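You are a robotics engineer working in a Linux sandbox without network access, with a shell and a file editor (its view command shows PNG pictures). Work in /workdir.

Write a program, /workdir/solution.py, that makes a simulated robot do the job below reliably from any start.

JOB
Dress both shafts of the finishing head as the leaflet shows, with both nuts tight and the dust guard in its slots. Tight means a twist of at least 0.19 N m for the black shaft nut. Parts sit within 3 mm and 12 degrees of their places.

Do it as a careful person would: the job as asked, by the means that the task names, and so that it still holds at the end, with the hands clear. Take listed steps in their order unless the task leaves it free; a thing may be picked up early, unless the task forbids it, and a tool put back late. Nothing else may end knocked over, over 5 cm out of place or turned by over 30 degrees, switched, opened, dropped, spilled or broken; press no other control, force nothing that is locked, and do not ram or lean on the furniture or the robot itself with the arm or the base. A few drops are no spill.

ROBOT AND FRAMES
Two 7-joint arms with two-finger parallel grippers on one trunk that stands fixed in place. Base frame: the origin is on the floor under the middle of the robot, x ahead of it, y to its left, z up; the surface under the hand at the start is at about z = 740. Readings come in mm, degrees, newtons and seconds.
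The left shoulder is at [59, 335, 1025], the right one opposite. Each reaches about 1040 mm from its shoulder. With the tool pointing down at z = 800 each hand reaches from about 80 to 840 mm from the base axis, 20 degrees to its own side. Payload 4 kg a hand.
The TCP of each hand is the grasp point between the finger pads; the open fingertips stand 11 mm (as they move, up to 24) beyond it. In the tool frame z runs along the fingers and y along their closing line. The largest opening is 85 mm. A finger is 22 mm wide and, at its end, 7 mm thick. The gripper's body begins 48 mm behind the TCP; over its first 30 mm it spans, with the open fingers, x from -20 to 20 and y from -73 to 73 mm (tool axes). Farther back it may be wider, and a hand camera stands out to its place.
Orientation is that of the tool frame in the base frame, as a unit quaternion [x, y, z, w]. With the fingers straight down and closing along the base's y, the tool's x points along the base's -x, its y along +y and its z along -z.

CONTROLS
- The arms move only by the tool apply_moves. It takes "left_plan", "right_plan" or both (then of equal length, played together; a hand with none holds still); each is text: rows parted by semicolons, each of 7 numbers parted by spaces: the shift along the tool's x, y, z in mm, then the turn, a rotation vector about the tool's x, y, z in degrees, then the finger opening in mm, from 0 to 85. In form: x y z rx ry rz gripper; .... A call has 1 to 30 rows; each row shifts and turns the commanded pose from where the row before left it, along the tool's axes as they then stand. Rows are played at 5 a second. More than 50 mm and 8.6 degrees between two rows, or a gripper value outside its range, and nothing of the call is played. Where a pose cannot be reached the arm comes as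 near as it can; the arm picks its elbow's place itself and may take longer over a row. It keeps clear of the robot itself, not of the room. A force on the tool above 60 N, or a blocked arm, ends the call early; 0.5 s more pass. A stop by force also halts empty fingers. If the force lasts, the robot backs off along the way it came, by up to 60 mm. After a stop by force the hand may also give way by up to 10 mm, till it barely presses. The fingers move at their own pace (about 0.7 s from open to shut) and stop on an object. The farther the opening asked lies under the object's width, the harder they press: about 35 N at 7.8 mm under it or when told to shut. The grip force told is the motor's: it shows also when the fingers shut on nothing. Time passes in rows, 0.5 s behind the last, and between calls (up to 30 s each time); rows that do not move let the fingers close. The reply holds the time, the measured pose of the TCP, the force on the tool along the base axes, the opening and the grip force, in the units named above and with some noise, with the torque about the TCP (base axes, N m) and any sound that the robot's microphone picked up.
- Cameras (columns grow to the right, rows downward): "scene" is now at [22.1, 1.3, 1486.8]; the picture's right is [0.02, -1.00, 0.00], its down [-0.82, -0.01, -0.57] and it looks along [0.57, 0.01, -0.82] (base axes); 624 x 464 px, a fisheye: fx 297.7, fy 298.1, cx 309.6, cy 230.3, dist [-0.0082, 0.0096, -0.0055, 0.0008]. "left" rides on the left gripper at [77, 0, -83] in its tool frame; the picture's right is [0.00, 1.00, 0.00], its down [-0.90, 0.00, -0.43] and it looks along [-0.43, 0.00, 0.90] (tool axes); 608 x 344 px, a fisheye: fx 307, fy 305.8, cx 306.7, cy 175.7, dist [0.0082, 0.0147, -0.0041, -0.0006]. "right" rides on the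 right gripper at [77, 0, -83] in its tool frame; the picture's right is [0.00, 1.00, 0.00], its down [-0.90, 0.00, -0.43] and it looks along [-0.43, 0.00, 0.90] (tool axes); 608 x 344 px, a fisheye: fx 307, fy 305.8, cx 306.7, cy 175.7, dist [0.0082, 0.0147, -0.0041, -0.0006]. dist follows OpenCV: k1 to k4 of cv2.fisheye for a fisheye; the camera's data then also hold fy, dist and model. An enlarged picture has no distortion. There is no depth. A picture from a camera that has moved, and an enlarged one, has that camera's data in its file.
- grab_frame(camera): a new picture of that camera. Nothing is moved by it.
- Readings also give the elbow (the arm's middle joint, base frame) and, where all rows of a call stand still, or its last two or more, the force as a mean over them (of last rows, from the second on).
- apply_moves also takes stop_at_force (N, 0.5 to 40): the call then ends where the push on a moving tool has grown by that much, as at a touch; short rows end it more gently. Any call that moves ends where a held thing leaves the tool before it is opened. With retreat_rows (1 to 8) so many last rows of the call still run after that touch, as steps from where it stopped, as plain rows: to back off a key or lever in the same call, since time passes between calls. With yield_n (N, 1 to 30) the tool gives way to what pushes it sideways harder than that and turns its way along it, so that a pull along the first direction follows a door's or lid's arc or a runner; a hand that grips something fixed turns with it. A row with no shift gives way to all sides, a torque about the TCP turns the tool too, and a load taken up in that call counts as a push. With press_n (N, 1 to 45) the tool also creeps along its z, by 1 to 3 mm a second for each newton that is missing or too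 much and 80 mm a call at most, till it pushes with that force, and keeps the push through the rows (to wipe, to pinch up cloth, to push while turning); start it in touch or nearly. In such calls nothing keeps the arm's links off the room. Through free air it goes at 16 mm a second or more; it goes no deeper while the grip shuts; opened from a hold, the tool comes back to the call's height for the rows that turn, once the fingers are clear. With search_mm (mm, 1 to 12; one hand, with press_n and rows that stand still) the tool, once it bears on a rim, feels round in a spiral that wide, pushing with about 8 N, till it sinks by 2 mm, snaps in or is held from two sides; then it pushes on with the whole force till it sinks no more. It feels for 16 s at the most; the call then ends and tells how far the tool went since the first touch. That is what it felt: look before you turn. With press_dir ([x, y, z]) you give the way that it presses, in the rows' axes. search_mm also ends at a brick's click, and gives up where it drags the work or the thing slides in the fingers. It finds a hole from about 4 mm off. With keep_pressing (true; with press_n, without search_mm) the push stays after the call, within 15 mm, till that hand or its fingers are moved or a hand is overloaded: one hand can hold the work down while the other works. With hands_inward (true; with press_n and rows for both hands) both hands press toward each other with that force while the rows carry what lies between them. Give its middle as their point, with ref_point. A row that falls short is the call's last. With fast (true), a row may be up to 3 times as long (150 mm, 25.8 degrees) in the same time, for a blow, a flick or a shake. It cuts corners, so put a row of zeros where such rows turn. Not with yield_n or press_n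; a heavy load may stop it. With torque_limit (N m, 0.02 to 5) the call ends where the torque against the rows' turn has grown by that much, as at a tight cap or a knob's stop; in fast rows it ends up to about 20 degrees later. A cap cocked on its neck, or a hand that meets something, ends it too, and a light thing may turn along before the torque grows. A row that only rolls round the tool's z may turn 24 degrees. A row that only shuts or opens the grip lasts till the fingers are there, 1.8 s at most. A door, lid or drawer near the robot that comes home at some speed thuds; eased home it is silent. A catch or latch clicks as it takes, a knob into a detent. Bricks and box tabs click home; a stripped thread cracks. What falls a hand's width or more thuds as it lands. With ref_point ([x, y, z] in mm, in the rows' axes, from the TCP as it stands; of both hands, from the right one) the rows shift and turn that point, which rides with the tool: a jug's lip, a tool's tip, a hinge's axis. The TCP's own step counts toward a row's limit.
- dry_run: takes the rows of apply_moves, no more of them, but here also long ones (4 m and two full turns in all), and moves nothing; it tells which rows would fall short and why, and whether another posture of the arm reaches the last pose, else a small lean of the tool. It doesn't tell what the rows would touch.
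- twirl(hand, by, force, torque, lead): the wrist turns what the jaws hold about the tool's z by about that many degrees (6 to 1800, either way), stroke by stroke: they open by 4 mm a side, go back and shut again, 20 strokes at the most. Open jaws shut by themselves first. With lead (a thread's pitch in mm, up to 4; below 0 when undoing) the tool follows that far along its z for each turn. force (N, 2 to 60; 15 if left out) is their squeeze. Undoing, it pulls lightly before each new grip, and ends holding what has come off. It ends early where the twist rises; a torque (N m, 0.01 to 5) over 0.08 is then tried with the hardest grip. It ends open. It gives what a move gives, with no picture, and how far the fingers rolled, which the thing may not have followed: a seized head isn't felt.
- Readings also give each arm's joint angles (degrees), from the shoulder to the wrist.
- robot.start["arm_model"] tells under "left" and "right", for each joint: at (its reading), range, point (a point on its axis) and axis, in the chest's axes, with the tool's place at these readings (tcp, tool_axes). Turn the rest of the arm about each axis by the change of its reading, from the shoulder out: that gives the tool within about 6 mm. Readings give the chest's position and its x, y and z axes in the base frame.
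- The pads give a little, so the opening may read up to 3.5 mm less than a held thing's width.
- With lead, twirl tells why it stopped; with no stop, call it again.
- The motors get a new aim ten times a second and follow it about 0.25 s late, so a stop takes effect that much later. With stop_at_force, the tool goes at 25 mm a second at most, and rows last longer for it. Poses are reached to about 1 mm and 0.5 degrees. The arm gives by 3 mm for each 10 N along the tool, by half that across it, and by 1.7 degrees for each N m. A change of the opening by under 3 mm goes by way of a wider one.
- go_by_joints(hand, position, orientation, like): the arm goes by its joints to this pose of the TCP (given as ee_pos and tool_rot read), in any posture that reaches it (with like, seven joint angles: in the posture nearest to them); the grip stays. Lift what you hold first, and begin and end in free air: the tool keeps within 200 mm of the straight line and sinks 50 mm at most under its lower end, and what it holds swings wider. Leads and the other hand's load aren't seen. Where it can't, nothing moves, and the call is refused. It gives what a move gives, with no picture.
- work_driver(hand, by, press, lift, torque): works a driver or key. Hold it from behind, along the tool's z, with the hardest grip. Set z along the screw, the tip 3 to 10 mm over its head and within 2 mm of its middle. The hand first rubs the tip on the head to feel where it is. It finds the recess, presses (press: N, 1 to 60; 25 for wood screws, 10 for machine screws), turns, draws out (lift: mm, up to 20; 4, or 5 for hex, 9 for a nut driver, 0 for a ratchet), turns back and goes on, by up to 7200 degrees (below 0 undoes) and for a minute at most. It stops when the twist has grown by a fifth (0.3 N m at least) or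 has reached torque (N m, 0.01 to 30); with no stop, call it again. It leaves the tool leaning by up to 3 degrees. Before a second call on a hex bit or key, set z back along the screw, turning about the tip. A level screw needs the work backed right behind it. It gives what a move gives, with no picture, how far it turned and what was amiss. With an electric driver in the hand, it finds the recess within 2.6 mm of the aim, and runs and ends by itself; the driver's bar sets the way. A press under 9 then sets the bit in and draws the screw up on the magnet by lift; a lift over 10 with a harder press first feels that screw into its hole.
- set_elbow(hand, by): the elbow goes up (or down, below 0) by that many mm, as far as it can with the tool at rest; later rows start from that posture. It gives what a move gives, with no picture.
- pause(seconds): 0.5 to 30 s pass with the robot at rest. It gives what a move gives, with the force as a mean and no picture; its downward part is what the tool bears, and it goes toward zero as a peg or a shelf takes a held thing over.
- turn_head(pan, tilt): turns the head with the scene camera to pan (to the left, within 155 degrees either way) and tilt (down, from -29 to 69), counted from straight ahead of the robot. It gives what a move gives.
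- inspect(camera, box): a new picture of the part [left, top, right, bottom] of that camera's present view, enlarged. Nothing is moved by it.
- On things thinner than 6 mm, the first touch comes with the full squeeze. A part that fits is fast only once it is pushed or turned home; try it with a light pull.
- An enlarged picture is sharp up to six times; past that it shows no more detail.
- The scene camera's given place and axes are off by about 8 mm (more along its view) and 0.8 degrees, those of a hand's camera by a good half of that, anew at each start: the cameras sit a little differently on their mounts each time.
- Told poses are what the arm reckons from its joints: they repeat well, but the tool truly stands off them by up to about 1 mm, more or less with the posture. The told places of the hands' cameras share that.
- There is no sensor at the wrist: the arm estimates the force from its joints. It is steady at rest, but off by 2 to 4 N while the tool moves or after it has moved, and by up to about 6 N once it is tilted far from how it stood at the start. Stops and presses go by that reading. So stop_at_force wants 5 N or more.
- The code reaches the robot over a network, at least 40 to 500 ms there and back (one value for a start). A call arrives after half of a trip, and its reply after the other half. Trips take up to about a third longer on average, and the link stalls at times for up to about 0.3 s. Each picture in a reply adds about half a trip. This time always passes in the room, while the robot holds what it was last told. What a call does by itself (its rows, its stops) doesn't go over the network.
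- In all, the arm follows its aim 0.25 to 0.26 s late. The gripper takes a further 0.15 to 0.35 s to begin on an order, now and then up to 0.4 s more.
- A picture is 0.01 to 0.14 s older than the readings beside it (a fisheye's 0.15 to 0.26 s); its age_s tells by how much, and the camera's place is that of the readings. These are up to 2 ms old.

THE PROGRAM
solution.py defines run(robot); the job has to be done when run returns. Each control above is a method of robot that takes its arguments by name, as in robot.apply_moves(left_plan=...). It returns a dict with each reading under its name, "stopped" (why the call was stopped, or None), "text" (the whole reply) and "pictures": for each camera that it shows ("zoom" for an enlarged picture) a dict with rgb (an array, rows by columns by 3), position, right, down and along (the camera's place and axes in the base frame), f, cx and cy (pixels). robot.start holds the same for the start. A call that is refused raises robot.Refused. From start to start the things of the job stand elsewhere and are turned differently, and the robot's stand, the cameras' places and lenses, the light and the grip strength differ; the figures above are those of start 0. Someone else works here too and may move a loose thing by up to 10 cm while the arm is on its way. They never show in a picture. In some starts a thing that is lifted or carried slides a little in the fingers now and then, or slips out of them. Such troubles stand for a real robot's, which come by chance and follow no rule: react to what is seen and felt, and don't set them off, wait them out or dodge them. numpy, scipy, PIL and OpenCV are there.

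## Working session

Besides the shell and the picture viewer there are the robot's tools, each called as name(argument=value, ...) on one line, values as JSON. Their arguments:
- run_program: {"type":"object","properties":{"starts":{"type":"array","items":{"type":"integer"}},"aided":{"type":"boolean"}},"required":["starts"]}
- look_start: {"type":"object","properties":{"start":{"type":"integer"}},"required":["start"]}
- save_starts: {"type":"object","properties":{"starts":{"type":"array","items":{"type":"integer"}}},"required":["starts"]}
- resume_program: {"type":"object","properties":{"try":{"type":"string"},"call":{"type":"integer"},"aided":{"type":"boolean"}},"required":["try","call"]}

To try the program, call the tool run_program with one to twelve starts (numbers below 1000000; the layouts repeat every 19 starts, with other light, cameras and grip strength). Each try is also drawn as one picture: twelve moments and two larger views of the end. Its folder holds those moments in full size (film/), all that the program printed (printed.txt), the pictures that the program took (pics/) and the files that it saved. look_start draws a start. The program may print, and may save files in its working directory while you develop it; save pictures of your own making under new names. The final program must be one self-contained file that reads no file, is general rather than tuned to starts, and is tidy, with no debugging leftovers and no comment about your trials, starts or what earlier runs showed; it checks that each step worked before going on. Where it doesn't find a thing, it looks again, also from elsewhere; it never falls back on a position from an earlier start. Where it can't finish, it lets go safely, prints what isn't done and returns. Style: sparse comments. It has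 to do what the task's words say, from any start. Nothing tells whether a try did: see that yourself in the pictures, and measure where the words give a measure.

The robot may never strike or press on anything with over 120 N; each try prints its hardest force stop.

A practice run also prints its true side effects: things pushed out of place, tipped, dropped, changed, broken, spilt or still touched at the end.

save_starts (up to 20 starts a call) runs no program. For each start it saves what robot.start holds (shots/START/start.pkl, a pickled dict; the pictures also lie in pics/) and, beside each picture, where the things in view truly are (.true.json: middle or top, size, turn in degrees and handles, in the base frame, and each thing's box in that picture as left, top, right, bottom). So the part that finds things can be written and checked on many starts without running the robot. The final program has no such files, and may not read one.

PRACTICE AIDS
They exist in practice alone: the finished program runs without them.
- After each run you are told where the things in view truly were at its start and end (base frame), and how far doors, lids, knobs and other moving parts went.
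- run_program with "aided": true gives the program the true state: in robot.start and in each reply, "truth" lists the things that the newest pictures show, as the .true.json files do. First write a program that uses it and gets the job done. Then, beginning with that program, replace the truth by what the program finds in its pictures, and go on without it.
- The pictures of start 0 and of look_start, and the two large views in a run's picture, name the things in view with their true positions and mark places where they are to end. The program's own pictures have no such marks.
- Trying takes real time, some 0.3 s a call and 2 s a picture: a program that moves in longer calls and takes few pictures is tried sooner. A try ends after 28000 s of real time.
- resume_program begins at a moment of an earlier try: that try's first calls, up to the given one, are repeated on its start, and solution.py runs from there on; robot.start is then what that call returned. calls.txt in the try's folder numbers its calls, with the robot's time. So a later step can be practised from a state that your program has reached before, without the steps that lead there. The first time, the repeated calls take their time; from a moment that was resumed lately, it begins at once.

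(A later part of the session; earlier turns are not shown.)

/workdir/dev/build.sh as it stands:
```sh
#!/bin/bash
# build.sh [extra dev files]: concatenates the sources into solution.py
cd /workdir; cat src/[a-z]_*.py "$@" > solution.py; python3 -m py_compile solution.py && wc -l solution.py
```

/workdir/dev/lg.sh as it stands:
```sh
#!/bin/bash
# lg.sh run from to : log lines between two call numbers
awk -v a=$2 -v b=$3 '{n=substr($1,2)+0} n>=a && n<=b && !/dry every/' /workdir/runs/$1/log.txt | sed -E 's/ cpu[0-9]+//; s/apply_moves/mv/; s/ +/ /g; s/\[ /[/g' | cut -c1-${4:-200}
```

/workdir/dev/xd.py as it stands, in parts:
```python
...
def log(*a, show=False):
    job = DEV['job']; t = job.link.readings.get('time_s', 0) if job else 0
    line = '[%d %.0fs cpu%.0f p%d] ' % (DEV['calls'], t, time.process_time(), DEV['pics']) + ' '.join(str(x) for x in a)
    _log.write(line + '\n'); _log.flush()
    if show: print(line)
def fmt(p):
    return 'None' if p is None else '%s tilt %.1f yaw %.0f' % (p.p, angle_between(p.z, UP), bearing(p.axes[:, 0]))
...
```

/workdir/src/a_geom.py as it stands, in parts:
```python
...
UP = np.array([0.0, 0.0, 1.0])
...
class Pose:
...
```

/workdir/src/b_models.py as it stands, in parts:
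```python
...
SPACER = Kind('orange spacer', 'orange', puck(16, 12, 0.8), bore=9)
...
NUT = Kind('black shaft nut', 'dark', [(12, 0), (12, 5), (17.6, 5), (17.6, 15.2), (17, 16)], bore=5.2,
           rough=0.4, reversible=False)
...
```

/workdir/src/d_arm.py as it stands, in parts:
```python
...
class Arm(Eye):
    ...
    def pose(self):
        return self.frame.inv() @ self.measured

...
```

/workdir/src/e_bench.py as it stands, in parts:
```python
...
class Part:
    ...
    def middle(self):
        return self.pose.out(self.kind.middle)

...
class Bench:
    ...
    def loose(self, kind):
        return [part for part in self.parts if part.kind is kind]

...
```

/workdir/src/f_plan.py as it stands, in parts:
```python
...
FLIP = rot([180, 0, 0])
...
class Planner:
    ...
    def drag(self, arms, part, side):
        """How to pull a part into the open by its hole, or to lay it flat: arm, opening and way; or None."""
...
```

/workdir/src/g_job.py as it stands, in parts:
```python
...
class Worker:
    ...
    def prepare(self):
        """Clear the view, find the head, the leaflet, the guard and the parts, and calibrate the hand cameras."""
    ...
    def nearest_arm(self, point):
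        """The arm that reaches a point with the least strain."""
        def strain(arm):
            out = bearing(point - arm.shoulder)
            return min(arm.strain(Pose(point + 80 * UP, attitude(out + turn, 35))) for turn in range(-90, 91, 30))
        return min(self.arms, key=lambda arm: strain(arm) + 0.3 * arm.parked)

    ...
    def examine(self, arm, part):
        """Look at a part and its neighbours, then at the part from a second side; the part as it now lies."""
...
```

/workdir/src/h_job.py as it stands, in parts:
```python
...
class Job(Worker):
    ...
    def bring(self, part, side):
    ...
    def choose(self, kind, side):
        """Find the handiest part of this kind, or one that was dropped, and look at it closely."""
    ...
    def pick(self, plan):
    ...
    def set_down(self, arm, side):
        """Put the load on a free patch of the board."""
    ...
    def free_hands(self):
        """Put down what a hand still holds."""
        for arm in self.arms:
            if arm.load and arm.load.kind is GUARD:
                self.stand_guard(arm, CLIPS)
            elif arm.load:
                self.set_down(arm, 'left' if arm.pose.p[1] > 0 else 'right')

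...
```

```bash
cd /workdir; bash dev/lg.sh 024_start30 345 385 210; echo; bash dev/lg.sh 027_start5 318 345 210;  echo; bash dev/lg.sh 024_start0 462 490 210
```

```text
[345 625s p59] examined orange spacer right [147.5 -115.1 -5.5] tilt 34.3 yaw 0 0.76
[345 625s p59] plan orange spacer left ('right', '', np.float64(1.5), 'lean 40', array([150.9, -115.1, -0.5]), array([-0. , 68. , 126.5]))
[347 631s p59] mv r [157.4 -119.4 84.2] F [-1. 3.2 -1. ] w 42.0 0.2 j [2 67 -26 34 20 75 -7] 
[349 633s p59] mv r [156.7 -119. 48.9] F [-0.1 4.2 -0.3] w 42.0 0.1 j [1 69 -26 37 20 70 -7] 
[350 635s p59] mv r {'stop_at_force': 9} [156.2 -115.4 19.1] F [0.8 1.2 -2.3] w 42.0 0.0 j [2 71 -25 39 20 67 -8] 
[351 636s p59] mv r [156.4 -115.4 19.6] F [1. 1.9 -2.2] w 31.9 26.4 j [2 71 -25 39 20 67 -8] 
[352 638s p59] mv r [157.1 -118.1 49.6] F [0.6 1.8 -1.4] w 31.9 26.6 j [2 69 -25 37 19 70 -7] 
[353 640s p59] mv r [157.4 -118.3 85.1] F [-0.2 1.3 -3.4] w 22.0 0.0 j [2 67 -25 34 18 75 -7] 
[353 640s p59] TROUBLE the orange spacer slipped out of the fingers
[353 640s p59] plan orange spacer left ('right', '', np.float64(2.3), 'lean 55', array([150.9, -115.1, 6. ]), array([0. , 68. , 126.5]))
[355 645s p59] mv r [101.2 -173.8 107.8] F [0. 3.8 -1.8] w 85.1 0.1 j [-40 62 -57 89 24 21 43] 
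[359 651s p60] mv r [138.6 -116.4 122. ] F [0.4 2.8 -1.5] w 85.1 0.1 j [11 53 -7 56 14 58 -31] 
[361 652s p61] examined orange spacer right [151.3 -118.1 -6.6] tilt 29.2 yaw -0 0.76
[361 652s p61] plan orange spacer left ('right', '', np.float64(2.5), 'lean 40', array([154.2, -118.1, -1.4]), array([-0. , 68. , 126.5]))
[363 655s p61] mv r [158.5 -121.2 83.4] F [-0.2 2.2 -1.2] w 42.5 0.0 j [2 61 -17 47 11 62 -5] 
[365 657s p61] mv r [158.5 -121.1 49.1] F [-0.8 2.1 -1.2] w 42.5 0.0 j [2 64 -18 49 14 58 -6] 
[366 660s p61] mv r {'stop_at_force': 9} [158.5 -119.2 19. ] F [1.3 1. -0.8] w 42.5 0.1 j [2 66 -18 50 14 54 -7] 
[367 661s p61] mv r [158.3 -119.2 18.9] F [1.2 1.2 -0.6] w 31.9 26.4 j [2 66 -18 50 14 54 -7] 
[368 663s p61] mv r [158.7 -121.6 49.5] F [-1.1 2.4 -2.1] w 31.9 25.5 j [2 63 -18 49 13 58 -6] 
[369 664s p61] mv r [158.4 -121.1 84.7] F [-1. 1.5 -2.1] w 29.7 1.5 j [2 61 -18 47 13 62 -6] 
[369 664s p61] TROUBLE the orange spacer slipped out of the fingers
[369 664s p61] plan orange spacer left ('right', '', np.float64(2.0), 'lean 55', array([154.2, -118.1, 6. ]), array([0. , 68. , 126.5]))
[371 669s p61] mv r [106. -176.7 107.6] F [0.1 2.1 -0.1] w 85.1 0.0 j [-38 61 -53 88 13 21 53] 
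[375 675s p62] mv r [162.2 -118.7 115.1] F [-0.9 1.4 -3. ] w 85.1 0.0 j [7 56 -10 52 11 58 -7] 
[377 676s p63] examined orange spacer right [177.6 -114.6 -14. ] tilt 0.0 yaw 0 0.78
[377 676s p63] plan orange spacer left ('right', '', np.float64(1.5), 'lean 40', array([177.6, -114.6, -8. ]), array([0. , 68. , 126.5]))
[379 681s p63] mv r [174.5 -120.5 76.9] F [0.2 2.4 -0.8] w 42.5 0.0 j [-22 69 -48 61 10 41 62] 
[381 683s p63] mv r [174.4 -119.8 41.7] F [-0.5 3.3 -0.7] w 42.5 0.0 j [-22 72 -47 61 11 38 63] 
[382 685s p63] mv r {'stop_at_force': 9} [174.4 -120.1 11.5] F [1. 1.9 -1.4] w 42.5 0.1 j [-22 75 -46 61 11 36 64] 
[383 686s p63] mv r [174.5 -120.1 11.9] F [0.6 2.1 -1.2] w 31.9 26.1 j [-22 74 -46 61 11 36 64] 
[384 688s p63] mv r [174.1 -120.3 42.3] F [-1.6 2. -4.6] w 31.9 25.3 j [-22 72 -46 61 11 38 63] 
[385 690s p63] mv r [174.3 -120.8 77.1] F [0.6 2.4 -3.6] w 31.9 26.1 j [-22 69 -47 61 10 41 62] 

[318 573s p54] examined white cloth mop left [-125.9 -356.2 1.9] tilt 1.2 yaw -19 0.62
[318 573s p54] plan white cloth mop right ('left', '', np.float64(1.6), 'lean 40', array([-125.8, -356.5, 16.9]), array([0. , -68. , 94.5]))
[320 576s p54] mv l [-123.9 -350.9 111.4] F [0.6 0. -2.2] w 41.9 0.2 j [53 62 -20 54 -12 36 48] 
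[322 578s p54] mv l [-124.8 -350.6 75.7] F [0.9 -0.6 3.1] w 41.9 0.1 j [53 64 -21 55 -12 32 50] 
[323 580s p54] mv l {'stop_at_force': 9} [-124.4 -350.6 45.5] F [0.2 -0.2 2.6] w 41.9 0.0 j [52 67 -22 56 -12 30 52] 
[324 581s p54] mv l [-124.4 -350.3 45.7] F [1.2 -0.1 2.3] w 32.0 31.0 j [53 67 -22 56 -12 29 52] 
[325 583s p54] mv l [-124.7 -350.2 76. ] F [0.6 0. -2. ] w 32.0 31.3 j [53 64 -21 56 -12 32 50] 
[326 584s p54] mv l [-123.8 -350.3 110.9] F [0.7 0.2 0.1] w 22.1 0.0 j [53 61 -20 55 -12 35 48] 
[327 586s p54] mv l [-124.2 -350.6 111.1] F [0.5 0.3 0.1] w 41.9 0.2 j [53 62 -20 54 -12 36 48] 
[327 586s p54] TROUBLE the white cloth mop slipped out of the fingers
[327 586s p54] plan white cloth mop right ('left', '', np.float64(2.6), 'lean 40', array([-125.8, -356.5, 15. ]), array([-0. , -68. , 94.5]))
[329 588s p54] mv l [-109.4 -260.6 92.8] F [0.1 -0.5 1.2] w 85.1 0.1 j [20 73 -58 88 -9 1 78] 
[333 593s p55] mv l [-119.6 -331.1 90.3] F [1.1 0.5 1.8] w 85.1 0.1 j [46 62 -28 67 -18 22 62] 
[335 594s p56] examined white cloth mop left [-126.9 -360.8 -1.7] tilt 16.2 yaw -20 0.65
[335 594s p56] plan white cloth mop right ('left', '', np.float64(1.8), 'lean 55', array([-126.7, -365. , 12.7]), array([-0. , -68. , 94.5]))
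[337 597s p56] mv l [-125.1 -359.4 105.9] F [-0.3 -0.1 2.1] w 42.2 0.0 j [59 60 -11 56 -18 31 42] 
[339 599s p56] mv l [-124.8 -359.7 71. ] F [1.2 0. 2.2] w 42.2 0.1 j [58 63 -12 58 -18 27 43] 
[340 601s p56] mv l {'stop_at_force': 9} [-126. -359.5 41.3] F [1. 1.5 2.7] w 42.2 0.0 j [58 65 -13 58 -18 24 44] 
[341 602s p56] mv l [-125.9 -359.8 42.3] F [1.1 1.3 3.7] w 32.3 31.4 j [58 65 -13 58 -18 24 44] 
[342 604s p56] mv l [-125.1 -360.4 71.6] F [0.2 1.4 0.3] w 32.3 31.3 j [58 63 -12 58 -17 28 42] 
[343 605s p56] mv l [-125. -359.7 105.6] F [-0.5 -0.6 0.7] w 32.3 31.4 j [59 60 -12 57 -17 31 40] 
[345 610s p56] mv l [-4.8 -56.4 251.9] F [1.7 -0.7 1.6] w 32.3 30.9 j [-2 36 -56 111 -22 -2 58] 

[462 836s p75] examined steel flange right [-174.5 -22.1 -5.7] tilt 21.3 yaw 3 0.70
[462 836s p75] plan steel flange right ('right', '', np.float64(1.7), 'lean 0', array([-176.1, -22.1, -1.5]), array([0. , -68. , 164.5]))
[464 840s p75] mv r [-183. -20.6 80.3] F [-1.1 1.7 1.2] w 58.5 0.0 j [29 29 -16 123 -118 -25 84] 
[466 842s p75] mv r [-183.3 -22.1 45.2] F [-0.7 -0.4 -0.4] w 58.5 0.0 j [34 33 -9 125 -105 -19 70] 
[467 844s p75] mv r {'stop_at_force': 9} [-183.1 -21.7 14.4] F [-1.8 0.5 2.3] w 58.5 0.1 j [38 38 -4 126 -89 -16 53] 
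[468 846s p75] mv r [-183. -21.7 14.8] F [-1.6 0.6 3. ] w 47.5 29.9 j [38 38 -4 126 -89 -16 53] 
[469 848s p75] mv r [-182.9 -21.7 45. ] F [-0.1 1.1 1.3] w 38.5 0.1 j [35 33 -8 125 -105 -19 70] 
[470 849s p75] mv r [-183. -21.8 44.7] F [-1. 1.7 1.1] w 38.5 0.0 j [35 33 -8 125 -105 -19 71] stopped in row 1 (right hand): the held thing left the tool; the commanded 
[470 849s p75] TROUBLE the steel flange slipped out of the fingers
[470 849s p75] plan steel flange right ('left', '', np.float64(1.4), 'lean 40', array([-176.1, -22.1, 4.5]), array([0. , -68. , 164.5]))
[472 852s p75] mv r [-183.2 -22.1 320.3] F [-1.3 0.7 -0.5] w 38.5 0.0 j [4 9 -42 98 -156 -62 129] 
[473 862s p75] go_by_joints r [-184.8 -640.8 330. ] F [-1.2 1.2 0.5] w 38.5 0.0 j [-49 14 -2 89 -1 52 2] 
[475 868s p75] mv l [-153.4 -23. 139.3] F [-1.1 0.3 -1.8] w 84.8 0.0 j [34 49 -29 65 23 71 -66] 
[479 876s p76] mv l [-190.5 20.1 72.7] F [-1.9 1. 0.6] w 84.8 0.0 j [8 44 -42 113 58 11 -16] 
[481 878s p77] examined steel flange left [-174. -20.3 -5.4] tilt 22.0 yaw 3 0.69
[481 878s p77] plan steel flange right ('right', '', np.float64(1.8), 'lean 0', array([-175.7, -20.4, -1.3]), array([0. , -68. , 164.5]))
[483 882s p77] mv l [-190.2 19.4 320.1] F [-2.3 0.7 0.1] w 84.8 0.0 j [-12 35 -81 91 33 54 4] 
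[484 886s p77] go_by_joints l [-184.6 800. 331.8] F [-2.7 0.7 -1.8] w 84.8 0.2 j [-48 14 -1 89 -1 53 2] 
[486 891s p77] mv r [-184. -19.2 78.4] F [-0.4 -0.1 0.7] w 58.5 0.1 j [34 29 -10 124 61 23 -95] 
[488 894s p77] mv r [-182.8 -19.8 45.6] F [-1.6 0.8 1. ] w 58.5 0.1 j [40 33 -2 125 71 16 -107] 
[489 896s p77] mv r {'stop_at_force': 9} [-182.7 -20.7 15.2] F [-1.6 2.2 -0.1] w 58.5 0.1 j [48 38 8 126 90 10 -128] 
[490 898s p77] mv r [-182.8 -20.6 15.1] F [-1.9 1.9 0.7] w 46.5 34.2 j [48 38 8 126 90 10 -128] 
```

```bash
cd /workdir; cat > dev/x7.py <<'E'
def work(self):
    self.prepare()
    near=lambda kind,p: min(self.bench.loose(kind), key=lambda q: np.linalg.norm(q.middle[:2]-p[:2]))
    part=near(SPACER,np.array([148,-81]))
    if np.linalg.norm(part.middle[:2]-[148,-81])<15:
        for _ in range(5):
            part=self.examine(self.nearest_arm(part.middle),part)
            log('spacer',fmt(part.pose),show=True)
            plan=self.planner.plan(self.arms,[part],'left')
            if plan:
                self.pick(plan); self.set_down(plan.arm,'left'); log('picked',show=True); break
            self.drag(part,'left')
        return
    part=self.choose(NUT,'left')
    for k in range(7):
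        log('nut',k,fmt(part.pose),part.pose.z,'%.2f'%part.credit,show=True)
        if k<2: part.pose=part.pose@Pose(16*UP,FLIP)
        plan=self.planner.plan(self.arms,[part],'left')
        if plan and not plan.relay: log('direct',show=True); break
        old=set(self.bench.parts)
        try: self.bring(part,'left')
        except Trouble: self.free_hands()
        part=next(iter(set(self.bench.loose(NUT))-old),part)
        part.dropped=True
        try: part=self.choose(NUT,'left')
        except Trouble: part=self.choose(NUT,'left')
Job.work=work
E
bash dev/build.sh dev/xd.py dev/x7.py
```

```text
2109 solution.py
```

run_program(starts=[8,3,7,0], aided=true)

```text
start 8: the program ran to its end; ended at 211 s after 119 calls; force stops 0; side effects: none; picture: runs/028_start8/film.png
truly, at the start (base frame, mm): steel flange middle [543.0, 212.0, 758.0], turned 95.0 degrees; red scouring drum middle [629.0, 304.0, 770.0], turned -7.0 degrees; orange spacer middle [589.0, -138.0, 760.0], turned -71.0 degrees; blue scouring drum middle [501.0, 359.0, 770.0], turned -79.0 degrees; orange spacer middle [532.0, -163.0, 760.0], turned 140.0 degrees; brass edge burnisher middle [590.0, 386.0, 761.0], turned 172.0 degrees; steel flange middle [451.0, 227.0, 757.0], turned -177.0 degrees; steel flange middle [482.0, 57.0, 758.0], turned -180.0 degrees; black bristle wheel middle [765.0, -264.0, 768.0], turned 17.0 degrees; white cloth mop middle [465.0, -311.0, 769.0], turned 61.0 degrees; orange spacer middle [622.0, -255.0, 760.0], turned 71.0 degrees; green felt wheel middle [432.0, -151.0, 763.0], turned 175.0 degrees; steel flange middle [729.0, 220.0, 758.0], turned -19.0 degrees; yellow dust guard middle [722.0, 20.0, 806.0], turned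 -90.0 degrees; black shaft nut middle [416.0, 140.0, 748.0], turned 23.0 degrees; black shaft nut middle [424.0, -19.0, 748.0], turned -77.0 degrees
truly, at the end (base frame, mm): steel flange middle [543.0, 212.0, 758.0], turned 95.0 degrees; red scouring drum middle [629.0, 304.0, 770.0], turned -7.0 degrees; orange spacer middle [589.0, -138.0, 760.0], turned -71.0 degrees; blue scouring drum middle [501.0, 359.0, 770.0], turned -79.0 degrees; orange spacer middle [532.0, -163.0, 760.0], turned 140.0 degrees; brass edge burnisher middle [590.0, 386.0, 761.0], turned 172.0 degrees; steel flange middle [451.0, 227.0, 757.0], turned -177.0 degrees; steel flange middle [482.0, 57.0, 758.0], turned -180.0 degrees; black bristle wheel middle [765.0, -264.0, 768.0], turned 17.0 degrees; orange spacer middle [764.0, -61.0, 754.0], turned -102.0 degrees; white cloth mop middle [465.0, -311.0, 769.0], turned 61.0 degrees; orange spacer middle [622.0, -255.0, 760.0], turned 71.0 degrees; green felt wheel middle [432.0, -151.0, 763.0], turned 175.0 degrees; steel flange middle [729.0, 220.0, 758.0], turned -19.0 degrees; yellow dust guard middle [722.0, 20.0, 806.0], turned -90.0 degrees; black shaft nut middle [494.0, 160.0, 771.0], turned 10.0 degrees
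[75 117s cpu22 p23] nut 0 [-199.  120.  -14.] tilt 0.0 yaw 0 [-0.  0.  1.] 0.76
[108 189s cpu43 p25] TROUBLE the black shaft nut is not where it was
[116 203s cpu51 p27] TROUBLE the black shaft nut is not where it was
Stopped because the black shaft nut is not where it was.
Not done: the steel flange on the left shaft; the steel flange on the right shaft; the red scouring drum on the left shaft; the black bristle wheel on the right shaft; the orange spacer on the left shaft; the orange spacer on the right shaft; the blue scouring drum on the left shaft; the white cloth mop on the right shaft; the orange spacer on the left shaft; the orange spacer on the right shaft; the brass edge burnisher on the left shaft; the green felt wheel on the right shaft; the steel flange on the left shaft; the steel flange on the right shaft; the black shaft nut on the left shaft; the black shaft nut on the right shaft; the dust guard in its slots.
[119 211s cpu51 p27] end

start 3: the program ran to its end; ended at 423 s after 197 calls; force stops 0; side effects: none; picture: runs/028_start3/film.png
truly, at the start (base frame, mm): steel flange middle [339.0, 34.0, 753.0], turned 121.0 degrees; red scouring drum middle [527.0, 301.0, 770.0], turned 55.0 degrees; orange spacer middle [417.0, 151.0, 760.0], turned 71.0 degrees; blue scouring drum middle [336.0, 296.0, 764.0], turned -49.0 degrees; orange spacer middle [512.0, -295.0, 760.0], turned 21.0 degrees; brass edge burnisher middle [509.0, 206.0, 763.0], turned -97.0 degrees; steel flange middle [339.0, 111.0, 753.0], turned -156.0 degrees; steel flange middle [503.0, 138.0, 758.0], turned -178.0 degrees; black bristle wheel middle [606.0, -326.0, 770.0], turned 1.0 degrees; orange spacer middle [460.0, -384.0, 760.0], turned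 109.0 degrees; white cloth mop middle [350.0, -379.0, 768.0], turned -10.0 degrees; orange spacer middle [517.0, -418.0, 746.0], turned 110.0 degrees; green felt wheel middle [419.0, -249.0, 768.0], turned 136.0 degrees; steel flange middle [427.0, 256.0, 758.0], turned -121.0 degrees; yellow dust guard middle [622.0, -30.0, 806.0], turned -90.0 degrees; black shaft nut middle [332.0, 209.0, 748.0], turned 49.0 degrees
truly, at the end (base frame, mm): steel flange middle [339.0, 34.0, 753.0], turned 121.0 degrees; red scouring drum middle [527.0, 301.0, 770.0], turned 55.0 degrees; orange spacer middle [417.0, 151.0, 760.0], turned 71.0 degrees; blue scouring drum middle [336.0, 296.0, 764.0], turned -49.0 degrees; orange spacer middle [512.0, -295.0, 760.0], turned 21.0 degrees; brass edge burnisher middle [509.0, 206.0, 763.0], turned -97.0 degrees; steel flange middle [339.0, 111.0, 753.0], turned -156.0 degrees; steel flange middle [503.0, 138.0, 758.0], turned -178.0 degrees; black bristle wheel middle [606.0, -326.0, 770.0], turned 1.0 degrees; orange spacer middle [460.0, -384.0, 760.0], turned 109.0 degrees; white cloth mop middle [350.0, -379.0, 768.0], turned -10.0 degrees; orange spacer middle [517.0, -418.0, 746.0], turned 110.0 degrees; green felt wheel middle [419.0, -249.0, 768.0], turned 136.0 degrees; steel flange middle [427.0, 256.0, 758.0], turned -121.0 degrees; yellow dust guard middle [622.0, -30.0, 806.0], turned -90.0 degrees; black shaft nut middle [416.0, -169.0, 771.0], turned 11.0 degrees
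[79 129s cpu20 p23] nut 0 [-90.  -28.8   0. ] tilt 0.0 yaw 0 [0. 0. 1.] 0.74
[106 193s cpu42 p25] TROUBLE the black shaft nut is not where it was
[114 208s cpu48 p27] nut 1 [-181.8  239.8  -14. ] tilt 0.0 yaw 0 [-0. -0.  1.] 0.70
[140 274s cpu72 p29] TROUBLE the black shaft nut is not where it was
[192 411s cpu127 p42] TROUBLE the black shaft nut is not where it was
Stopped because the black shaft nut is not where it was.
Not done: the steel flange on the left shaft; the steel flange on the right shaft; the red scouring drum on the left shaft; the black bristle wheel on the right shaft; the orange spacer on the left shaft; the orange spacer on the right shaft; the blue scouring drum on the left shaft; the white cloth mop on the right shaft; the orange spacer on the left shaft; the orange spacer on the right shaft; the brass edge burnisher on the left shaft; the green felt wheel on the right shaft; the steel flange on the left shaft; the steel flange on the right shaft; the black shaft nut on the left shaft; the black shaft nut on the right shaft; the dust guard in its slots.
[197 423s cpu127 p42] end

start 7: the program ran to its end; ended at 257 s after 136 calls; force stops 0; side effects: none; picture: runs/028_start7/film.png
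truly, at the start (base frame, mm): steel flange middle [470.0, 74.0, 758.0], turned 77.0 degrees; red scouring drum middle [642.0, 304.0, 770.0], turned 161.0 degrees; orange spacer middle [551.0, -224.0, 760.0], turned -180.0 degrees; blue scouring drum middle [391.0, 281.0, 766.0], turned 170.0 degrees; orange spacer middle [369.0, -150.0, 746.0], turned 152.0 degrees; brass edge burnisher middle [555.0, 306.0, 763.0], turned 25.0 degrees; steel flange middle [493.0, 169.0, 758.0], turned 66.0 degrees; steel flange middle [387.0, 156.0, 752.0], turned 173.0 degrees; black bristle wheel middle [639.0, -343.0, 770.0], turned 179.0 degrees; orange spacer middle [522.0, -397.0, 756.0], turned -20.0 degrees; white cloth mop middle [418.0, -397.0, 768.0], turned -166.0 degrees; orange spacer middle [699.0, -223.0, 760.0], turned -54.0 degrees; green felt wheel middle [460.0, -210.0, 768.0], turned -55.0 degrees; steel flange middle [681.0, 156.0, 758.0], turned -10.0 degrees; yellow dust guard middle [672.0, -30.0, 806.0], turned -90.0 degrees; black shaft nut middle [584.0, 193.0, 762.0], turned -122.0 degrees
truly, at the end (base frame, mm): steel flange middle [470.0, 74.0, 758.0], turned 77.0 degrees; red scouring drum middle [642.0, 304.0, 770.0], turned 161.0 degrees; orange spacer middle [551.0, -224.0, 760.0], turned -180.0 degrees; blue scouring drum middle [391.0, 281.0, 766.0], turned 170.0 degrees; orange spacer middle [369.0, -150.0, 746.0], turned 152.0 degrees; brass edge burnisher middle [555.0, 306.0, 763.0], turned 25.0 degrees; steel flange middle [493.0, 169.0, 758.0], turned 66.0 degrees; steel flange middle [387.0, 156.0, 752.0], turned 173.0 degrees; black bristle wheel middle [639.0, -343.0, 770.0], turned 179.0 degrees; orange spacer middle [522.0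, -397.0, 756.0], turned -20.0 degrees; white cloth mop middle [418.0, -397.0, 768.0], turned -166.0 degrees; orange spacer middle [699.0, -223.0, 760.0], turned -54.0 degrees; green felt wheel middle [460.0, -210.0, 768.0], turned -55.0 degrees; steel flange middle [681.0, 156.0, 758.0], turned -10.0 degrees; yellow dust guard middle [672.0, -30.0, 806.0], turned -90.0 degrees; black shaft nut middle [477.0, 225.0, 762.0], turned 176.0 degrees
[79 133s cpu19 p23] nut 0 [ 19.6 223.    0. ] tilt 0.0 yaw 0 [-0.  0.  1.] 0.78
[102 183s cpu38 p25] TROUBLE the black shaft nut is not where it was
[110 199s cpu44 p27] nut 1 [-152.3  -36.9    0.2] tilt 1.1 yaw 0 [0. 0. 1.] 0.78
[133 249s cpu64 p29] nut 2 [-86.7 254.9   0. ] tilt 0.0 yaw 0 [0. 0. 1.] 0.52
[133 249s cpu64 p29] direct
Not done: the steel flange on the left shaft; the steel flange on the right shaft; the red scouring drum on the left shaft; the black bristle wheel on the right shaft; the orange spacer on the left shaft; the orange spacer on the right shaft; the blue scouring drum on the left shaft; the white cloth mop on the right shaft; the orange spacer on the left shaft; the orange spacer on the right shaft; the brass edge burnisher on the left shaft; the green felt wheel on the right shaft; the steel flange on the left shaft; the steel flange on the right shaft; the black shaft nut on the left shaft; the black shaft nut on the right shaft; the dust guard in its slots.
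[136 257s cpu64 p29] end

start 0: the program ran to its end; ended at 320 s after 161 calls; force stops 0; side effects: none; picture: runs/028_start0/film.png
truly, at the start (base frame, mm): steel flange middle [439.0, -102.0, 753.0], turned 57.0 degrees; red scouring drum middle [713.0, 184.0, 770.0], turned -106.0 degrees; orange spacer middle [697.0, -270.0, 760.0], turned -62.0 degrees; blue scouring drum middle [466.0, 289.0, 768.0], turned 10.0 degrees; orange spacer middle [593.0, -412.0, 760.0], turned 53.0 degrees; brass edge burnisher middle [602.0, 230.0, 763.0], turned -55.0 degrees; steel flange middle [437.0, 126.0, 752.0], turned 154.0 degrees; steel flange middle [596.0, 105.0, 758.0], turned -107.0 degrees; black bristle wheel middle [484.0, -451.0, 768.0], turned -146.0 degrees; orange spacer middle [691.0, -345.0, 760.0], turned 61.0 degrees; white cloth mop middle [814.0, -195.0, 755.0], turned 96.0 degrees; orange spacer middle [769.0, -398.0, 755.0], turned -95.0 degrees; green felt wheel middle [486.0, -288.0, 768.0], turned 73.0 degrees; steel flange middle [709.0, 102.0, 758.0], turned 31.0 degrees; yellow dust guard middle [722.0, -80.0, 806.0], turned -90.0 degrees; black shaft nut middle [522.0, 76.0, 762.0], turned -93.0 degrees
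truly, at the end (base frame, mm): steel flange middle [439.0, -102.0, 753.0], turned 57.0 degrees; red scouring drum middle [713.0, 184.0, 770.0], turned -106.0 degrees; orange spacer middle [697.0, -270.0, 760.0], turned -62.0 degrees; blue scouring drum middle [466.0, 289.0, 768.0], turned 10.0 degrees; orange spacer middle [593.0, -412.0, 760.0], turned 53.0 degrees; brass edge burnisher middle [602.0, 230.0, 763.0], turned -55.0 degrees; steel flange middle [437.0, 126.0, 752.0], turned 154.0 degrees; steel flange middle [596.0, 105.0, 758.0], turned -107.0 degrees; black bristle wheel middle [484.0, -451.0, 768.0], turned -146.0 degrees; orange spacer middle [691.0, -345.0, 760.0], turned 61.0 degrees; white cloth mop middle [814.0, -195.0, 755.0], turned 96.0 degrees; orange spacer middle [769.0, -398.0, 755.0], turned -95.0 degrees; green felt wheel middle [486.0, -288.0, 768.0], turned 73.0 degrees; steel flange middle [709.0, 102.0, 758.0], turned 31.0 degrees; yellow dust guard middle [722.0, -80.0, 806.0], turned -90.0 degrees; black shaft nut middle [519.0, -57.0, 762.0], turned -97.0 degrees
[75 136s cpu20 p23] nut 0 [ -35.1 -236.     0. ] tilt 0.0 yaw -0 [ 0. -0.  1.] 0.80
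[98 186s cpu35 p25] TROUBLE the black shaft nut is not where it was
[106 201s cpu40 p27] nut 1 [-92.8 155.9   0. ] tilt 0.0 yaw -0 [-0. -0.  1.] 0.74
[132 262s cpu58 p29] nut 2 [-57.7 266.9  17.5] tilt 90.1 yaw -20 [-0.3 -0.9 -0. ] 0.73
[158 312s cpu64 p31] nut 3 [-96.3  22.3   0. ] tilt 0.0 yaw -0 [-0. -0.  1.] 0.76
[158 312s cpu64 p31] direct
Not done: the steel flange on the left shaft; the steel flange on the right shaft; the red scouring drum on the left shaft; the black bristle wheel on the right shaft; the orange spacer on the left shaft; the orange spacer on the right shaft; the blue scouring drum on the left shaft; the white cloth mop on the right shaft; the orange spacer on the left shaft; the orange spacer on the right shaft; the brass edge burnisher on the left shaft; the green felt wheel on the right shaft; the steel flange on the left shaft; the steel flange on the right shaft; the black shaft nut on the left shaft; the black shaft nut on the right shaft; the dust guard in its slots.
[161 320s cpu64 p31] end
```

```bash
cd /workdir; cat dev/sv.py; cat dev/sheet.py; ls runs/028_start8 runs/028_start3 runs/028_start7 runs/028_start0 | grep -E "^v|:"; bash dev/lg.sh 028_start8 76 119 190
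```

```text
exec(open('/workdir/dev/lib.py').read())
fs=[f for a in sys.argv[1:] for f in sorted(glob.glob('/workdir/runs/'+a+'*.pkl'))]
showviews(fs,min(4,len(fs)),480 if len(fs)>2 else 608)
import sys, cv2, numpy as np
# sheet.py dir name name ... -> /tmp/a.png
d=sys.argv[1]; ims=[]
for n in sys.argv[2:]:
    import glob
    f=sorted(glob.glob(f'{d}/{n}*.png'))[0]
    im=cv2.imread(f); s=min(520/im.shape[1],400/im.shape[0]); im=cv2.resize(im,None,fx=s,fy=s,interpolation=cv2.INTER_AREA)
    c=np.zeros((400,520,3),np.uint8); c[:im.shape[0],:im.shape[1]]=im; cv2.putText(c,n,(5,20),0,0.6,(0,255,255),2); ims.append(c)
while len(ims)%3: ims.append(np.zeros((400,520,3),np.uint8))
cv2.imwrite('/tmp/a.png',np.vstack([np.hstack(ims[i:i+3]) for i in range(0,len(ims),3)]))
runs/028_start0:
v006_guard.pkl
v023_ex0.pkl
v023_ex1.pkl
v025_ex0.pkl
v025_ex1.pkl
v027_ex0.pkl
v027_ex1.pkl
v029_ex0.pkl
v029_ex1.pkl
v031_ex0.pkl
v031_ex1.pkl
runs/028_start3:
v006_guard.pkl
v023_ex0.pkl
v023_ex1.pkl
v025_ex0.pkl
v025_ex1.pkl
v027_ex0.pkl
v027_ex1.pkl
v029_ex0.pkl
v029_ex1.pkl
v042_ex0.pkl
v042_ex1.pkl
runs/028_start7:
v006_guard.pkl
v023_ex0.pkl
v023_ex1.pkl
v025_ex0.pkl
v025_ex1.pkl
v027_ex0.pkl
v027_ex1.pkl
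v029_ex0.pkl
v029_ex1.pkl
runs/028_start8:
v006_guard.pkl
v023_ex0.pkl
v023_ex1.pkl
v025_ex0.pkl
v025_ex1.pkl
v027_ex0.pkl
v027_ex1.pkl
[77 129s p23] mv l [-201.6 117.5 320.5] F [-0.5 0.2 -0.2] w 45.1 0.1 j [-4 17 -45 86 13 82 -6] 
[78 139s p23] go_by_joints l [-200.3 126.8 320. ] F [3. 0.3 -0.7] w 45.1 0.1 j [-10 5 -8 110 136 -66 -79] 
[79 141s p23] mv l [-200.6 127.9 79.3] F [-0.7 1.3 1.3] w 45.1 0.1 j [-10 35 -10 130 104 -35 -27] 
[81 143s p23] mv l [-199.8 126.1 44.2] F [-0.4 0.1 -0.4] w 45.1 0.1 j [-10 41 -11 130 95 -32 -16] 
[82 145s p23] mv l {'stop_at_force': 9} [-200.5 126.4 14.6] F [2.6 -1.3 -0.3] w 45.1 0.1 j [-11 46 -11 130 88 -32 -6] 
[83 146s p23] mv l [-200.5 126.5 14.8] F [2.4 -0.3 -0.4] w 34.8 28.0 j [-11 46 -11 130 88 -32 -6] 
[84 148s p23] mv l [-199.8 126.4 44.8] F [1.8 0.8 -2.3] w 34.8 28.1 j [-11 41 -11 130 96 -32 -16] 
[85 149s p23] mv l [-200.2 126.7 80.2] F [-0.1 0.6 -1.6] w 34.8 28.1 j [-10 35 -10 130 104 -35 -27] 
[87 153s p23] mv l [-200.4 126.7 321. ] F [0.8 0.2 -2.4] w 34.8 27.7 j [-5 5 -3 110 136 -66 -79] 
[88 153s p23] TROUBLE go_by_joints was refused: it found no way there; nothing moved
[89 153s p23] TROUBLE go_by_joints was refused: it found no way there; nothing moved
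[90 153s p23] TROUBLE go_by_joints was refused: it found no way there; nothing moved
[91 153s p23] TROUBLE go_by_joints was refused: it found no way there; nothing moved
[92 161s p23] mv l [70.8 210.9 407.7] F [0. -3.9 -1.7] w 34.8 27.9 j [24 19 -6 91 71 50 -11] 
[93 164s p23] mv l [-264.7 182.3 340.8] F [-2.7 -1.7 -1.2] w 34.8 27.6 j [38 29 -15 81 30 117 28] 
[95 168s p23] mv l [-117. 119.7 74. ] F [-3.1 -0.2 -1.4] w 34.8 28.0 j [37 65 -10 60 36 100 26] 
[97 170s p23] mv l [-116.8 119.2 39.1] F [-2.9 -1.5 -1.4] w 34.8 28.1 j [37 68 -10 59 36 98 25] 
[98 171s p23] mv l {'stop_at_force': 7} [-116.9 119.3 24.7] F [-2.9 -0.8 2.6] w 34.8 27.8 j [37 70 -10 59 36 97 25] 
[99 172s p23] mv l [-117.1 119.5 22.7] F [-1.6 -1.2 -1.5] w 45.1 0.6 j [37 70 -10 59 36 97 25] 
[100 174s p23] mv l [-116.8 118.8 83.9] F [-2.1 -1.6 -1.3] w 45.1 0.1 j [37 64 -10 60 36 101 27] 
[100 174s p23] plan black shaft nut left ('left', 'relay', np.float64(1.3), 'lean 55', array([-120.5, 139.8, 18.2]), array([20., 160., 1.]))
[102 177s p23] mv l [-110.7 114.6 151.2] F [-1.4 -1.2 0.1] w 85.3 0.1 j [9 34 -24 90 15 59 24] 
[106 188s p24] mv l [-120.6 136.6 94.3] F [-1.3 -1.5 -1. ] w 85.3 0.1 j [17 35 -7 98 5 47 -26] 
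[108 189s p25] TROUBLE the black shaft nut is not where it was
[108 189s p25] plan black shaft nut left ('left', '', np.float64(2.1), 'lean 0', array([-190.5, -38.8, -6. ]), array([0. , 68. , 49.3]))
[110 193s p25] mv l [-164.4 -43. 126.8] F [-0.8 0.6 -0.7] w 85.3 0.0 j [38 38 -6 84 4 58 -45] 
[114 202s p26] mv l [-231.2 -66.7 80.1] F [0. 0.7 0.1] w 85.3 0.0 j [39 40 -16 93 13 49 -20] 
[116 203s p27] TROUBLE the black shaft nut is not where it was
[118 207s p27] mv l [-230.9 -67.5 320.5] F [-0.6 1.7 -0.7] w 85.3 0.0 j [39 27 -18 67 8 87 -16] 
[119 211s p27] go_by_joints l [-184.9 700.4 330.2] F [-0.6 -2.3 -1.3] w 85.3 0.0 j [-46 14 2 89 -3 52 4] 
[119 211s p27] end
```

```bash
cd /workdir; python3 dev/sv.py 028_start8/v025 028_start8/v027 028_start3/v025 028_start3/v029 028_start7/v025 028_start7/v029; cat dev/lib.py; cat src/c_fit.py
```

```text
import glob,pickle,time,sys
from PIL import Image
for _f in sorted(glob.glob('/workdir/src/[a-z]_*.py')): exec(compile(open(_f).read(),_f,'exec'))
np.set_printoptions(precision=2,suppress=True,linewidth=160)
def overlay(v,outline,pose,col=(255,0,255),im=None):
    im=v.rgb.copy() if im is None else im
    for u in v.trace(outline,pose)[1]: cv2.circle(im,tuple(np.round(u*8).astype(int)),9,col,-1,cv2.LINE_AA,3)
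    return im
def sheet(ims,cols,size,out='/tmp/a.png'):
    ims=[cv2.resize(i,(size,int(size*i.shape[0]/i.shape[1])),interpolation=cv2.INTER_AREA) for i in ims]
    h=max(i.shape[0] for i in ims); c=np.zeros((h*((len(ims)+cols-1)//cols),cols*size,3),np.uint8)
    for k,i in enumerate(ims): c[k//cols*h:k//cols*h+i.shape[0],k%cols*size:(k%cols+1)*size]=i
    Image.fromarray(c).save(out)
def label(im,t):
    cv2.putText(im,t,(5,28),0,0.9,(0,0,0),4); cv2.putText(im,t,(5,28),0,0.9,(255,255,0),2); return im
def unpack(t):
    v=View(t[0],Pose(t[1],t[2]),Pose(t[3],t[4])); v.open=t[5]; return v
def dataset(s):
    D=pickle.load(open(sorted(glob.glob('/workdir/runs/*_start%d/survey.pkl'%s))[-1],'rb'))
    for k in('wide','leaf'): D[k]=unpack(D[k])
    for k in('scene','left','right','left_cal','right_cal'): D[k]=[unpack(t) for t in D[k]]
    return D
KINDS={k.name:k for k in KIT}
def registered(s):
    D=dataset(s); h=Pose(*pickle.load(open('/workdir/dev/scene_reg.pkl','rb'))[s])
    for v in D['scene']+[D['leaf'],D['wide']]: v.told=h.inv()@v.told
    st=pickle.load(open('/workdir/shots/%d/start.pkl'%s,'rb'))
    D['parts']=[(KINDS[t['name']],np.array(t['centre'])-D['frame'],t.get('tilt',0),t) for t in D['truth'] if t['name'] in KINDS]
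    return D
def getview(f):
    t,m=pickle.load(open(f,'rb')); return unpack(t),[Pose(*x) if isinstance(x,tuple) else KINDS.get(x,x) if isinstance(x,str) else x for x in m]
def showviews(files,cols=4,size=480):
    ims=[]
    for f in files:
        v,m=getview(f); im=v.rgb.copy(); im[v.open==0]=im[v.open==0]//2+np.array([0,0,60],np.uint8)
        if isinstance(m[0],Kind):
            if m[1]: overlay(v,m[0].outline,m[1],im=im)
        elif m[0]: overlay(v,GUARD.outline,m[0],im=im)
        ims.append(label(im,f.split('/')[-1][:-4]))
    sheet(ims,cols,size)


# ---------------------------------------------------------------- fitting shapes to pictures

FLAT_SLACK = (4, 4, 0.3, 0.1, 0.1, 20)


def told_pose(picture):
    axes = np.column_stack([picture['right'], picture['down'], picture['along']])
    return Pose(picture['position'], Rotation.from_matrix(axes).as_matrix())


class View:
    """A picture with its camera's told pose and that pose's error, mount; hidden lists what is in the way."""

    def __init__(self, picture, told, mount, hidden=()):
        self.picture, self.rgb, self.f = picture, picture['rgb'], picture['f']
        self.told, self.mount = told, mount
        self.tone = cv2.GaussianBlur(np.log(self.rgb.astype(np.float32) + 30), (0, 0), 0.9)
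        self.open = np.zeros(self.rgb.shape[:2], np.uint8)
        self.open[3:-3, 3:-3] = 1
        self.maps = {}
        for points in hidden:
            self.paint(self.open, points)

    def paint(self, mask, points):
        """Clear the hull of these points in a mask."""
        pixels = np.clip(self.project(points), -9000, 9000)
        cv2.fillConvexPoly(mask, cv2.convexHull(np.round(pixels).astype(np.int32)), 0)

    @property
    def camera(self):
        return self.told @ self.mount

    def project(self, points):
        return project(self.picture, self.camera.into(points))

    def shows(self, pixels):
        at = np.clip(np.round(pixels).astype(int), 0, np.array(self.open.shape[::-1]) - 1)
        return self.open[at[..., 1], at[..., 0]] > 0

    def scale(self, point):
        return self.f / self.camera.into(point)[2]

    def sample(self, image, pixels):
        at = pixels.astype(np.float32)
        return cv2.remap(image, at[..., 0], at[..., 1], cv2.INTER_LINEAR, borderMode=cv2.BORDER_REPLICATE)

    def trace(self, outline, pose):
        """The samples of an outline that are in sight: points, pixels, normals, unevenness."""
        edges = outline(pose.into(self.camera.p))
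        points = pose.out(edges[:, :3])
        pixels = self.project(points)
        along = unit(self.project(points + 0.01 * edges[:, 3:6] @ pose.axes.T) - pixels)
        keep = self.shows(pixels)
        return points[keep], pixels[keep], np.c_[along[:, 1], -along[:, 0]][keep], edges[keep, 6]

    def nearest_edges(self, pixels, normals, spread):
        """Offset along each normal to the likeliest edge, and that edge's strength (0 to 1)."""
        steps = np.arange(-np.ceil(2 * spread.max()) - 2, np.ceil(2 * spread.max()) + 2.1, 0.5)
        line = pixels[:, None] + steps[None, :, None] * normals[:, None]
        aside = 1.5 * normals[:, None, ::-1] * [1, -1]
        tone = sum(self.sample(self.tone, line + k * aside) for k in (-1, 0, 1)) / 3
        slope = np.linalg.norm(tone[:, 2:] - tone[:, :-2], axis=2)
        before, here, after = slope[:, :-2], slope[:, 1:-1], slope[:, 2:]
        strength = np.where((here > before) & (here >= after), here ** 2 / (here ** 2 + 0.05 ** 2), 0)
        steps = steps[2:-2]
        best = np.arange(len(pixels)), (strength * np.exp(-0.5 * (steps / spread[:, None]) ** 2)).argmax(1)
        bend = np.minimum(before[best] - 2 * here[best] + after[best], -1e-9)
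        return steps[best[1]] + np.clip(0.25 * (before[best] - after[best]) / bend, -0.5, 0.5), strength[best]

    def responses(self, shrink):
        """Edge strength across eight directions in a shrunken picture."""
        if shrink in self.maps:
            return self.maps[shrink]
        small = cv2.resize(self.tone, None, fx=shrink, fy=shrink, interpolation=cv2.INTER_AREA)
        small = cv2.GaussianBlur(small, (0, 0), 0.6)
        gx, gy = cv2.Sobel(small, -1, 1, 0) / 8, cv2.Sobel(small, -1, 0, 1) / 8
        slopes = [np.linalg.norm(gx * np.cos(a) + gy * np.sin(a), axis=2) for a in np.arange(8) * np.pi / 8]
        maps = [np.maximum(slopes[k] - 1.3 * slopes[k - 4], 0) for k in range(8)]
        self.maps[shrink] = [cv2.GaussianBlur(m / (m + 0.05), (0, 0), 0.8).astype(np.float32) for m in maps]
        return self.maps[shrink]


def project(picture, local):
    x, y, z = np.moveaxis(local, -1, 0)
    if 'dist' not in picture:
        gain = 1 / np.maximum(z, 1e-3)
    else:
        r = np.maximum(np.hypot(x, y), 1e-9)
        t = np.arctan2(r, z)
        gain = t * np.polyval([*picture['dist'][::-1], 1], t * t) / r
    return np.stack([picture['cx'] + picture['f'] * x * gain,
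                     picture['cy'] + picture.get('fy', picture['f']) * y * gain], -1)


def match(view, outline, poses, radius, density):
    """Slide each pose's outline up to radius mm across the picture; the best fit first."""
    shrink = 1 / max(1, round(2 * view.scale(poses[0].p) / density) / 2)
    reach = int(radius * view.scale(poses[0].p) * shrink) + 1
    maps = [np.pad(m, reach) for m in view.responses(shrink)]
    found = []
    for pose in poses:
        points, pixels, normals, _ = view.trace(outline, pose)
        if len(pixels) < 20:
            continue
        bins = np.round(np.arctan2(normals[:, 1], normals[:, 0]) * 8 / np.pi).astype(int) % 8
        total = np.zeros((2 * reach + 1,) * 2, np.float32)
        for (u, v), k in zip(np.round((pixels + 0.5) * shrink - 0.5).astype(int), bins):
            patch = maps[k][v:v + 2 * reach + 1, u:u + 2 * reach + 1]
            if patch.shape == total.shape:
                total += patch
        v, u = np.unravel_index(total.argmax(), total.shape)
        middle, camera = points.mean(0), view.camera
        ray = middle - camera.p + camera.axes[:, :2] @ [u - reach, v - reach] / shrink / view.scale(middle)
        moved = camera.p + ray * (middle[2] - camera.p[2]) / ray[2] - middle
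        found.append((total[v, u] / len(pixels), pose.shifted(moved)))
    return [pose for _, pose in sorted(found, key=lambda item: -item[0])]


def refine(views, outline, pose, spreads, slack=(5, 5, 5, 20, 20, 20), mount_slack=None):
    """Pull a pose (and the camera's mount) onto the pictures' edges, searching spreads mm far.

    slack is how far the pose may stray, in mm and degrees along the base axes."""
    size = 6 if mount_slack is None else 12
    prior = 1 / np.r_[slack, () if mount_slack is None else mount_slack] ** 2
    moved = np.zeros(size)
    for spread in spreads:
        rows, offsets, widths, strengths = [], [], [], []
        for view in views:
            points, pixels, normals, rough = view.trace(outline, pose)
            if len(points) == 0:
                continue
            camera = view.camera
            local, scale = camera.into(points), view.scale(points.mean(0))
            width = np.maximum(np.hypot(spread, rough) * scale, 1.0)
            offset, strength = view.nearest_edges(pixels, normals, width)
            pull = np.c_[normals, -(normals * local[:, :2]).sum(1) / local[:, 2]] * view.f / local[:, 2:]
            world = pull @ camera.axes.T
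            rows.append(np.c_[world, np.radians(np.cross(points - pose.p, world)),
                              -pull, -np.radians(np.cross(local, pull))][:, :size])
            offsets.append(offset), widths.append(width), strengths.append(strength)
        if not rows:
            break
        rows, offsets, widths, strengths = map(np.concatenate, (rows, offsets, widths, strengths))
        step = np.zeros(size)
        for _ in range(4):
            miss = (offsets - rows @ step) / widths
            weight = strengths / widths ** 2 / (1 + 2 * miss ** 2) ** 2
            step = np.linalg.solve((rows.T * weight) @ rows + np.diag(prior),
                                   (rows.T * weight) @ offsets - prior * moved)
        moved += step
        pose = Pose(pose.p + step[:3], rot(step[3:6]) @ pose.axes)
        if mount_slack is not None:
            mount = views[0].mount @ Pose(step[6:9], rot(step[9:]))
            for view in views:
                view.mount = mount
    return pose


def support(view, outline, pose, spread=0.25):
    """The share of an outline that the picture bears out."""
    points, pixels, normals, rough = view.trace(outline, pose)
    if len(points) < 20:
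        return 0.0
    width = np.maximum(np.hypot(spread, rough) * view.scale(points.mean(0)), 1.0)
    offset, strength = view.nearest_edges(pixels, normals, width)
    return float(np.mean(strength * np.exp(-0.5 * (offset / width) ** 2)))


def converge(first, last, count):
    return np.geomspace(first, last, count)


def settle(views, kind, pose, slack=(5, 5, 5, 20, 20, 20), square=True):
    """Refine a part's pose, with the turn of its square hole if asked; returns (support, pose)."""
    pose = refine(views, kind.round_outline, pose, converge(1.5, 0.4, 6), slack)
    outline = kind.outline if square else kind.round_outline
    if square and not kind.bore:
        face = kind.square[40:] if pose.into(views[-1].camera.p)[2] > 0 else kind.square[:40]
        turns = [pose @ Pose(axes=rot([0, 0, a])) for a in range(-45, 45, 2)]
        pose = max(turns, key=lambda turned: support(views[-1], lambda eye: face, turned, 0.35))
    pose = refine(views, outline, pose, converge(0.5, 0.25, 4), slack)
    return np.mean([support(view, outline, pose) for view in views]), pose


def cone(tilts):
    """Directions at these angles from the vertical, about 15 degrees apart."""
    return [rot([0, 0, a]) @ rot([0, tilt, 0]) @ UP for tilt in tilts
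            for a in np.linspace(0, 360, max(1, round(22 * np.sin(np.radians(tilt)))), endpoint=False)]


def floor_height(points):
    """The height of what lies under these points, leaving its very edge aside."""
    height = np.full(points.shape[:-1], float(TABLE_Z))
    for low, high in (BOARD, PLATE, HOUSING):
        height[(abs(points - np.add(low, high) / 2) < np.subtract(high, low) / 2 - 3)[..., :2].all(-1)] = high[2]
    return height


def lay(view, kind, pose):
    """Move a part along its line of sight till it rests on the bench."""
    ray = pose.out(kind.middle) - view.camera.p
    shifts = (np.arange(70, TABLE_Z, -1.0) - pose.out(kind.middle)[2])[:, None] * ray / ray[2]
    points = pose.out(kind.hull) + shifts[:, None]
    return pose.shifted(shifts[((points[..., 2] - floor_height(points)).min(1) < 0.5).argmax()])


def triangulate(views, kind, pose):
    """Move a part along the last view's line of sight to where the first view shows it."""
    other = match(views[0], kind.round_outline, [pose], 8, 1.5)
    if not other:
        return pose
    near, far = views[-1].camera.p, views[0].camera.p
    rays = np.c_[pose.out(kind.middle) - near, far - other[0].out(kind.middle)]
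    return pose.shifted((np.linalg.lstsq(rays, far - near, rcond=None)[0][0] - 1) * rays[:, 0])


def locate(views, kind, middle, radius, axes):
    """Find a part within radius of middle, its axis near one of axes; returns (support, pose)."""
    guesses = [Pose(middle, tipping(axis)) @ Pose(-kind.middle) for axis in axes]
    guesses = [lay(views[-1], kind, guess) for guess in guesses]
    poses = [lay(views[-1], kind, pose) for pose in match(views[-1], kind.round_outline, guesses, radius, 1.2)[:5]]
    if len(views) > 1 and len(axes) > 1:
        poses += [triangulate(views, kind, pose) for pose in poses[:3]]
    slack = (4, 4, 3, 20, 20, 20) if len(axes) > 1 else FLAT_SLACK
    fits = [settle(views, kind, pose, slack, square=False) for pose in poses]
    fit, pose = max(fits, key=lambda fit: fit[0], default=(0.0, None))
    return fit, lay(views[0], kind, pose) if pose and len(views) == 1 else pose
```

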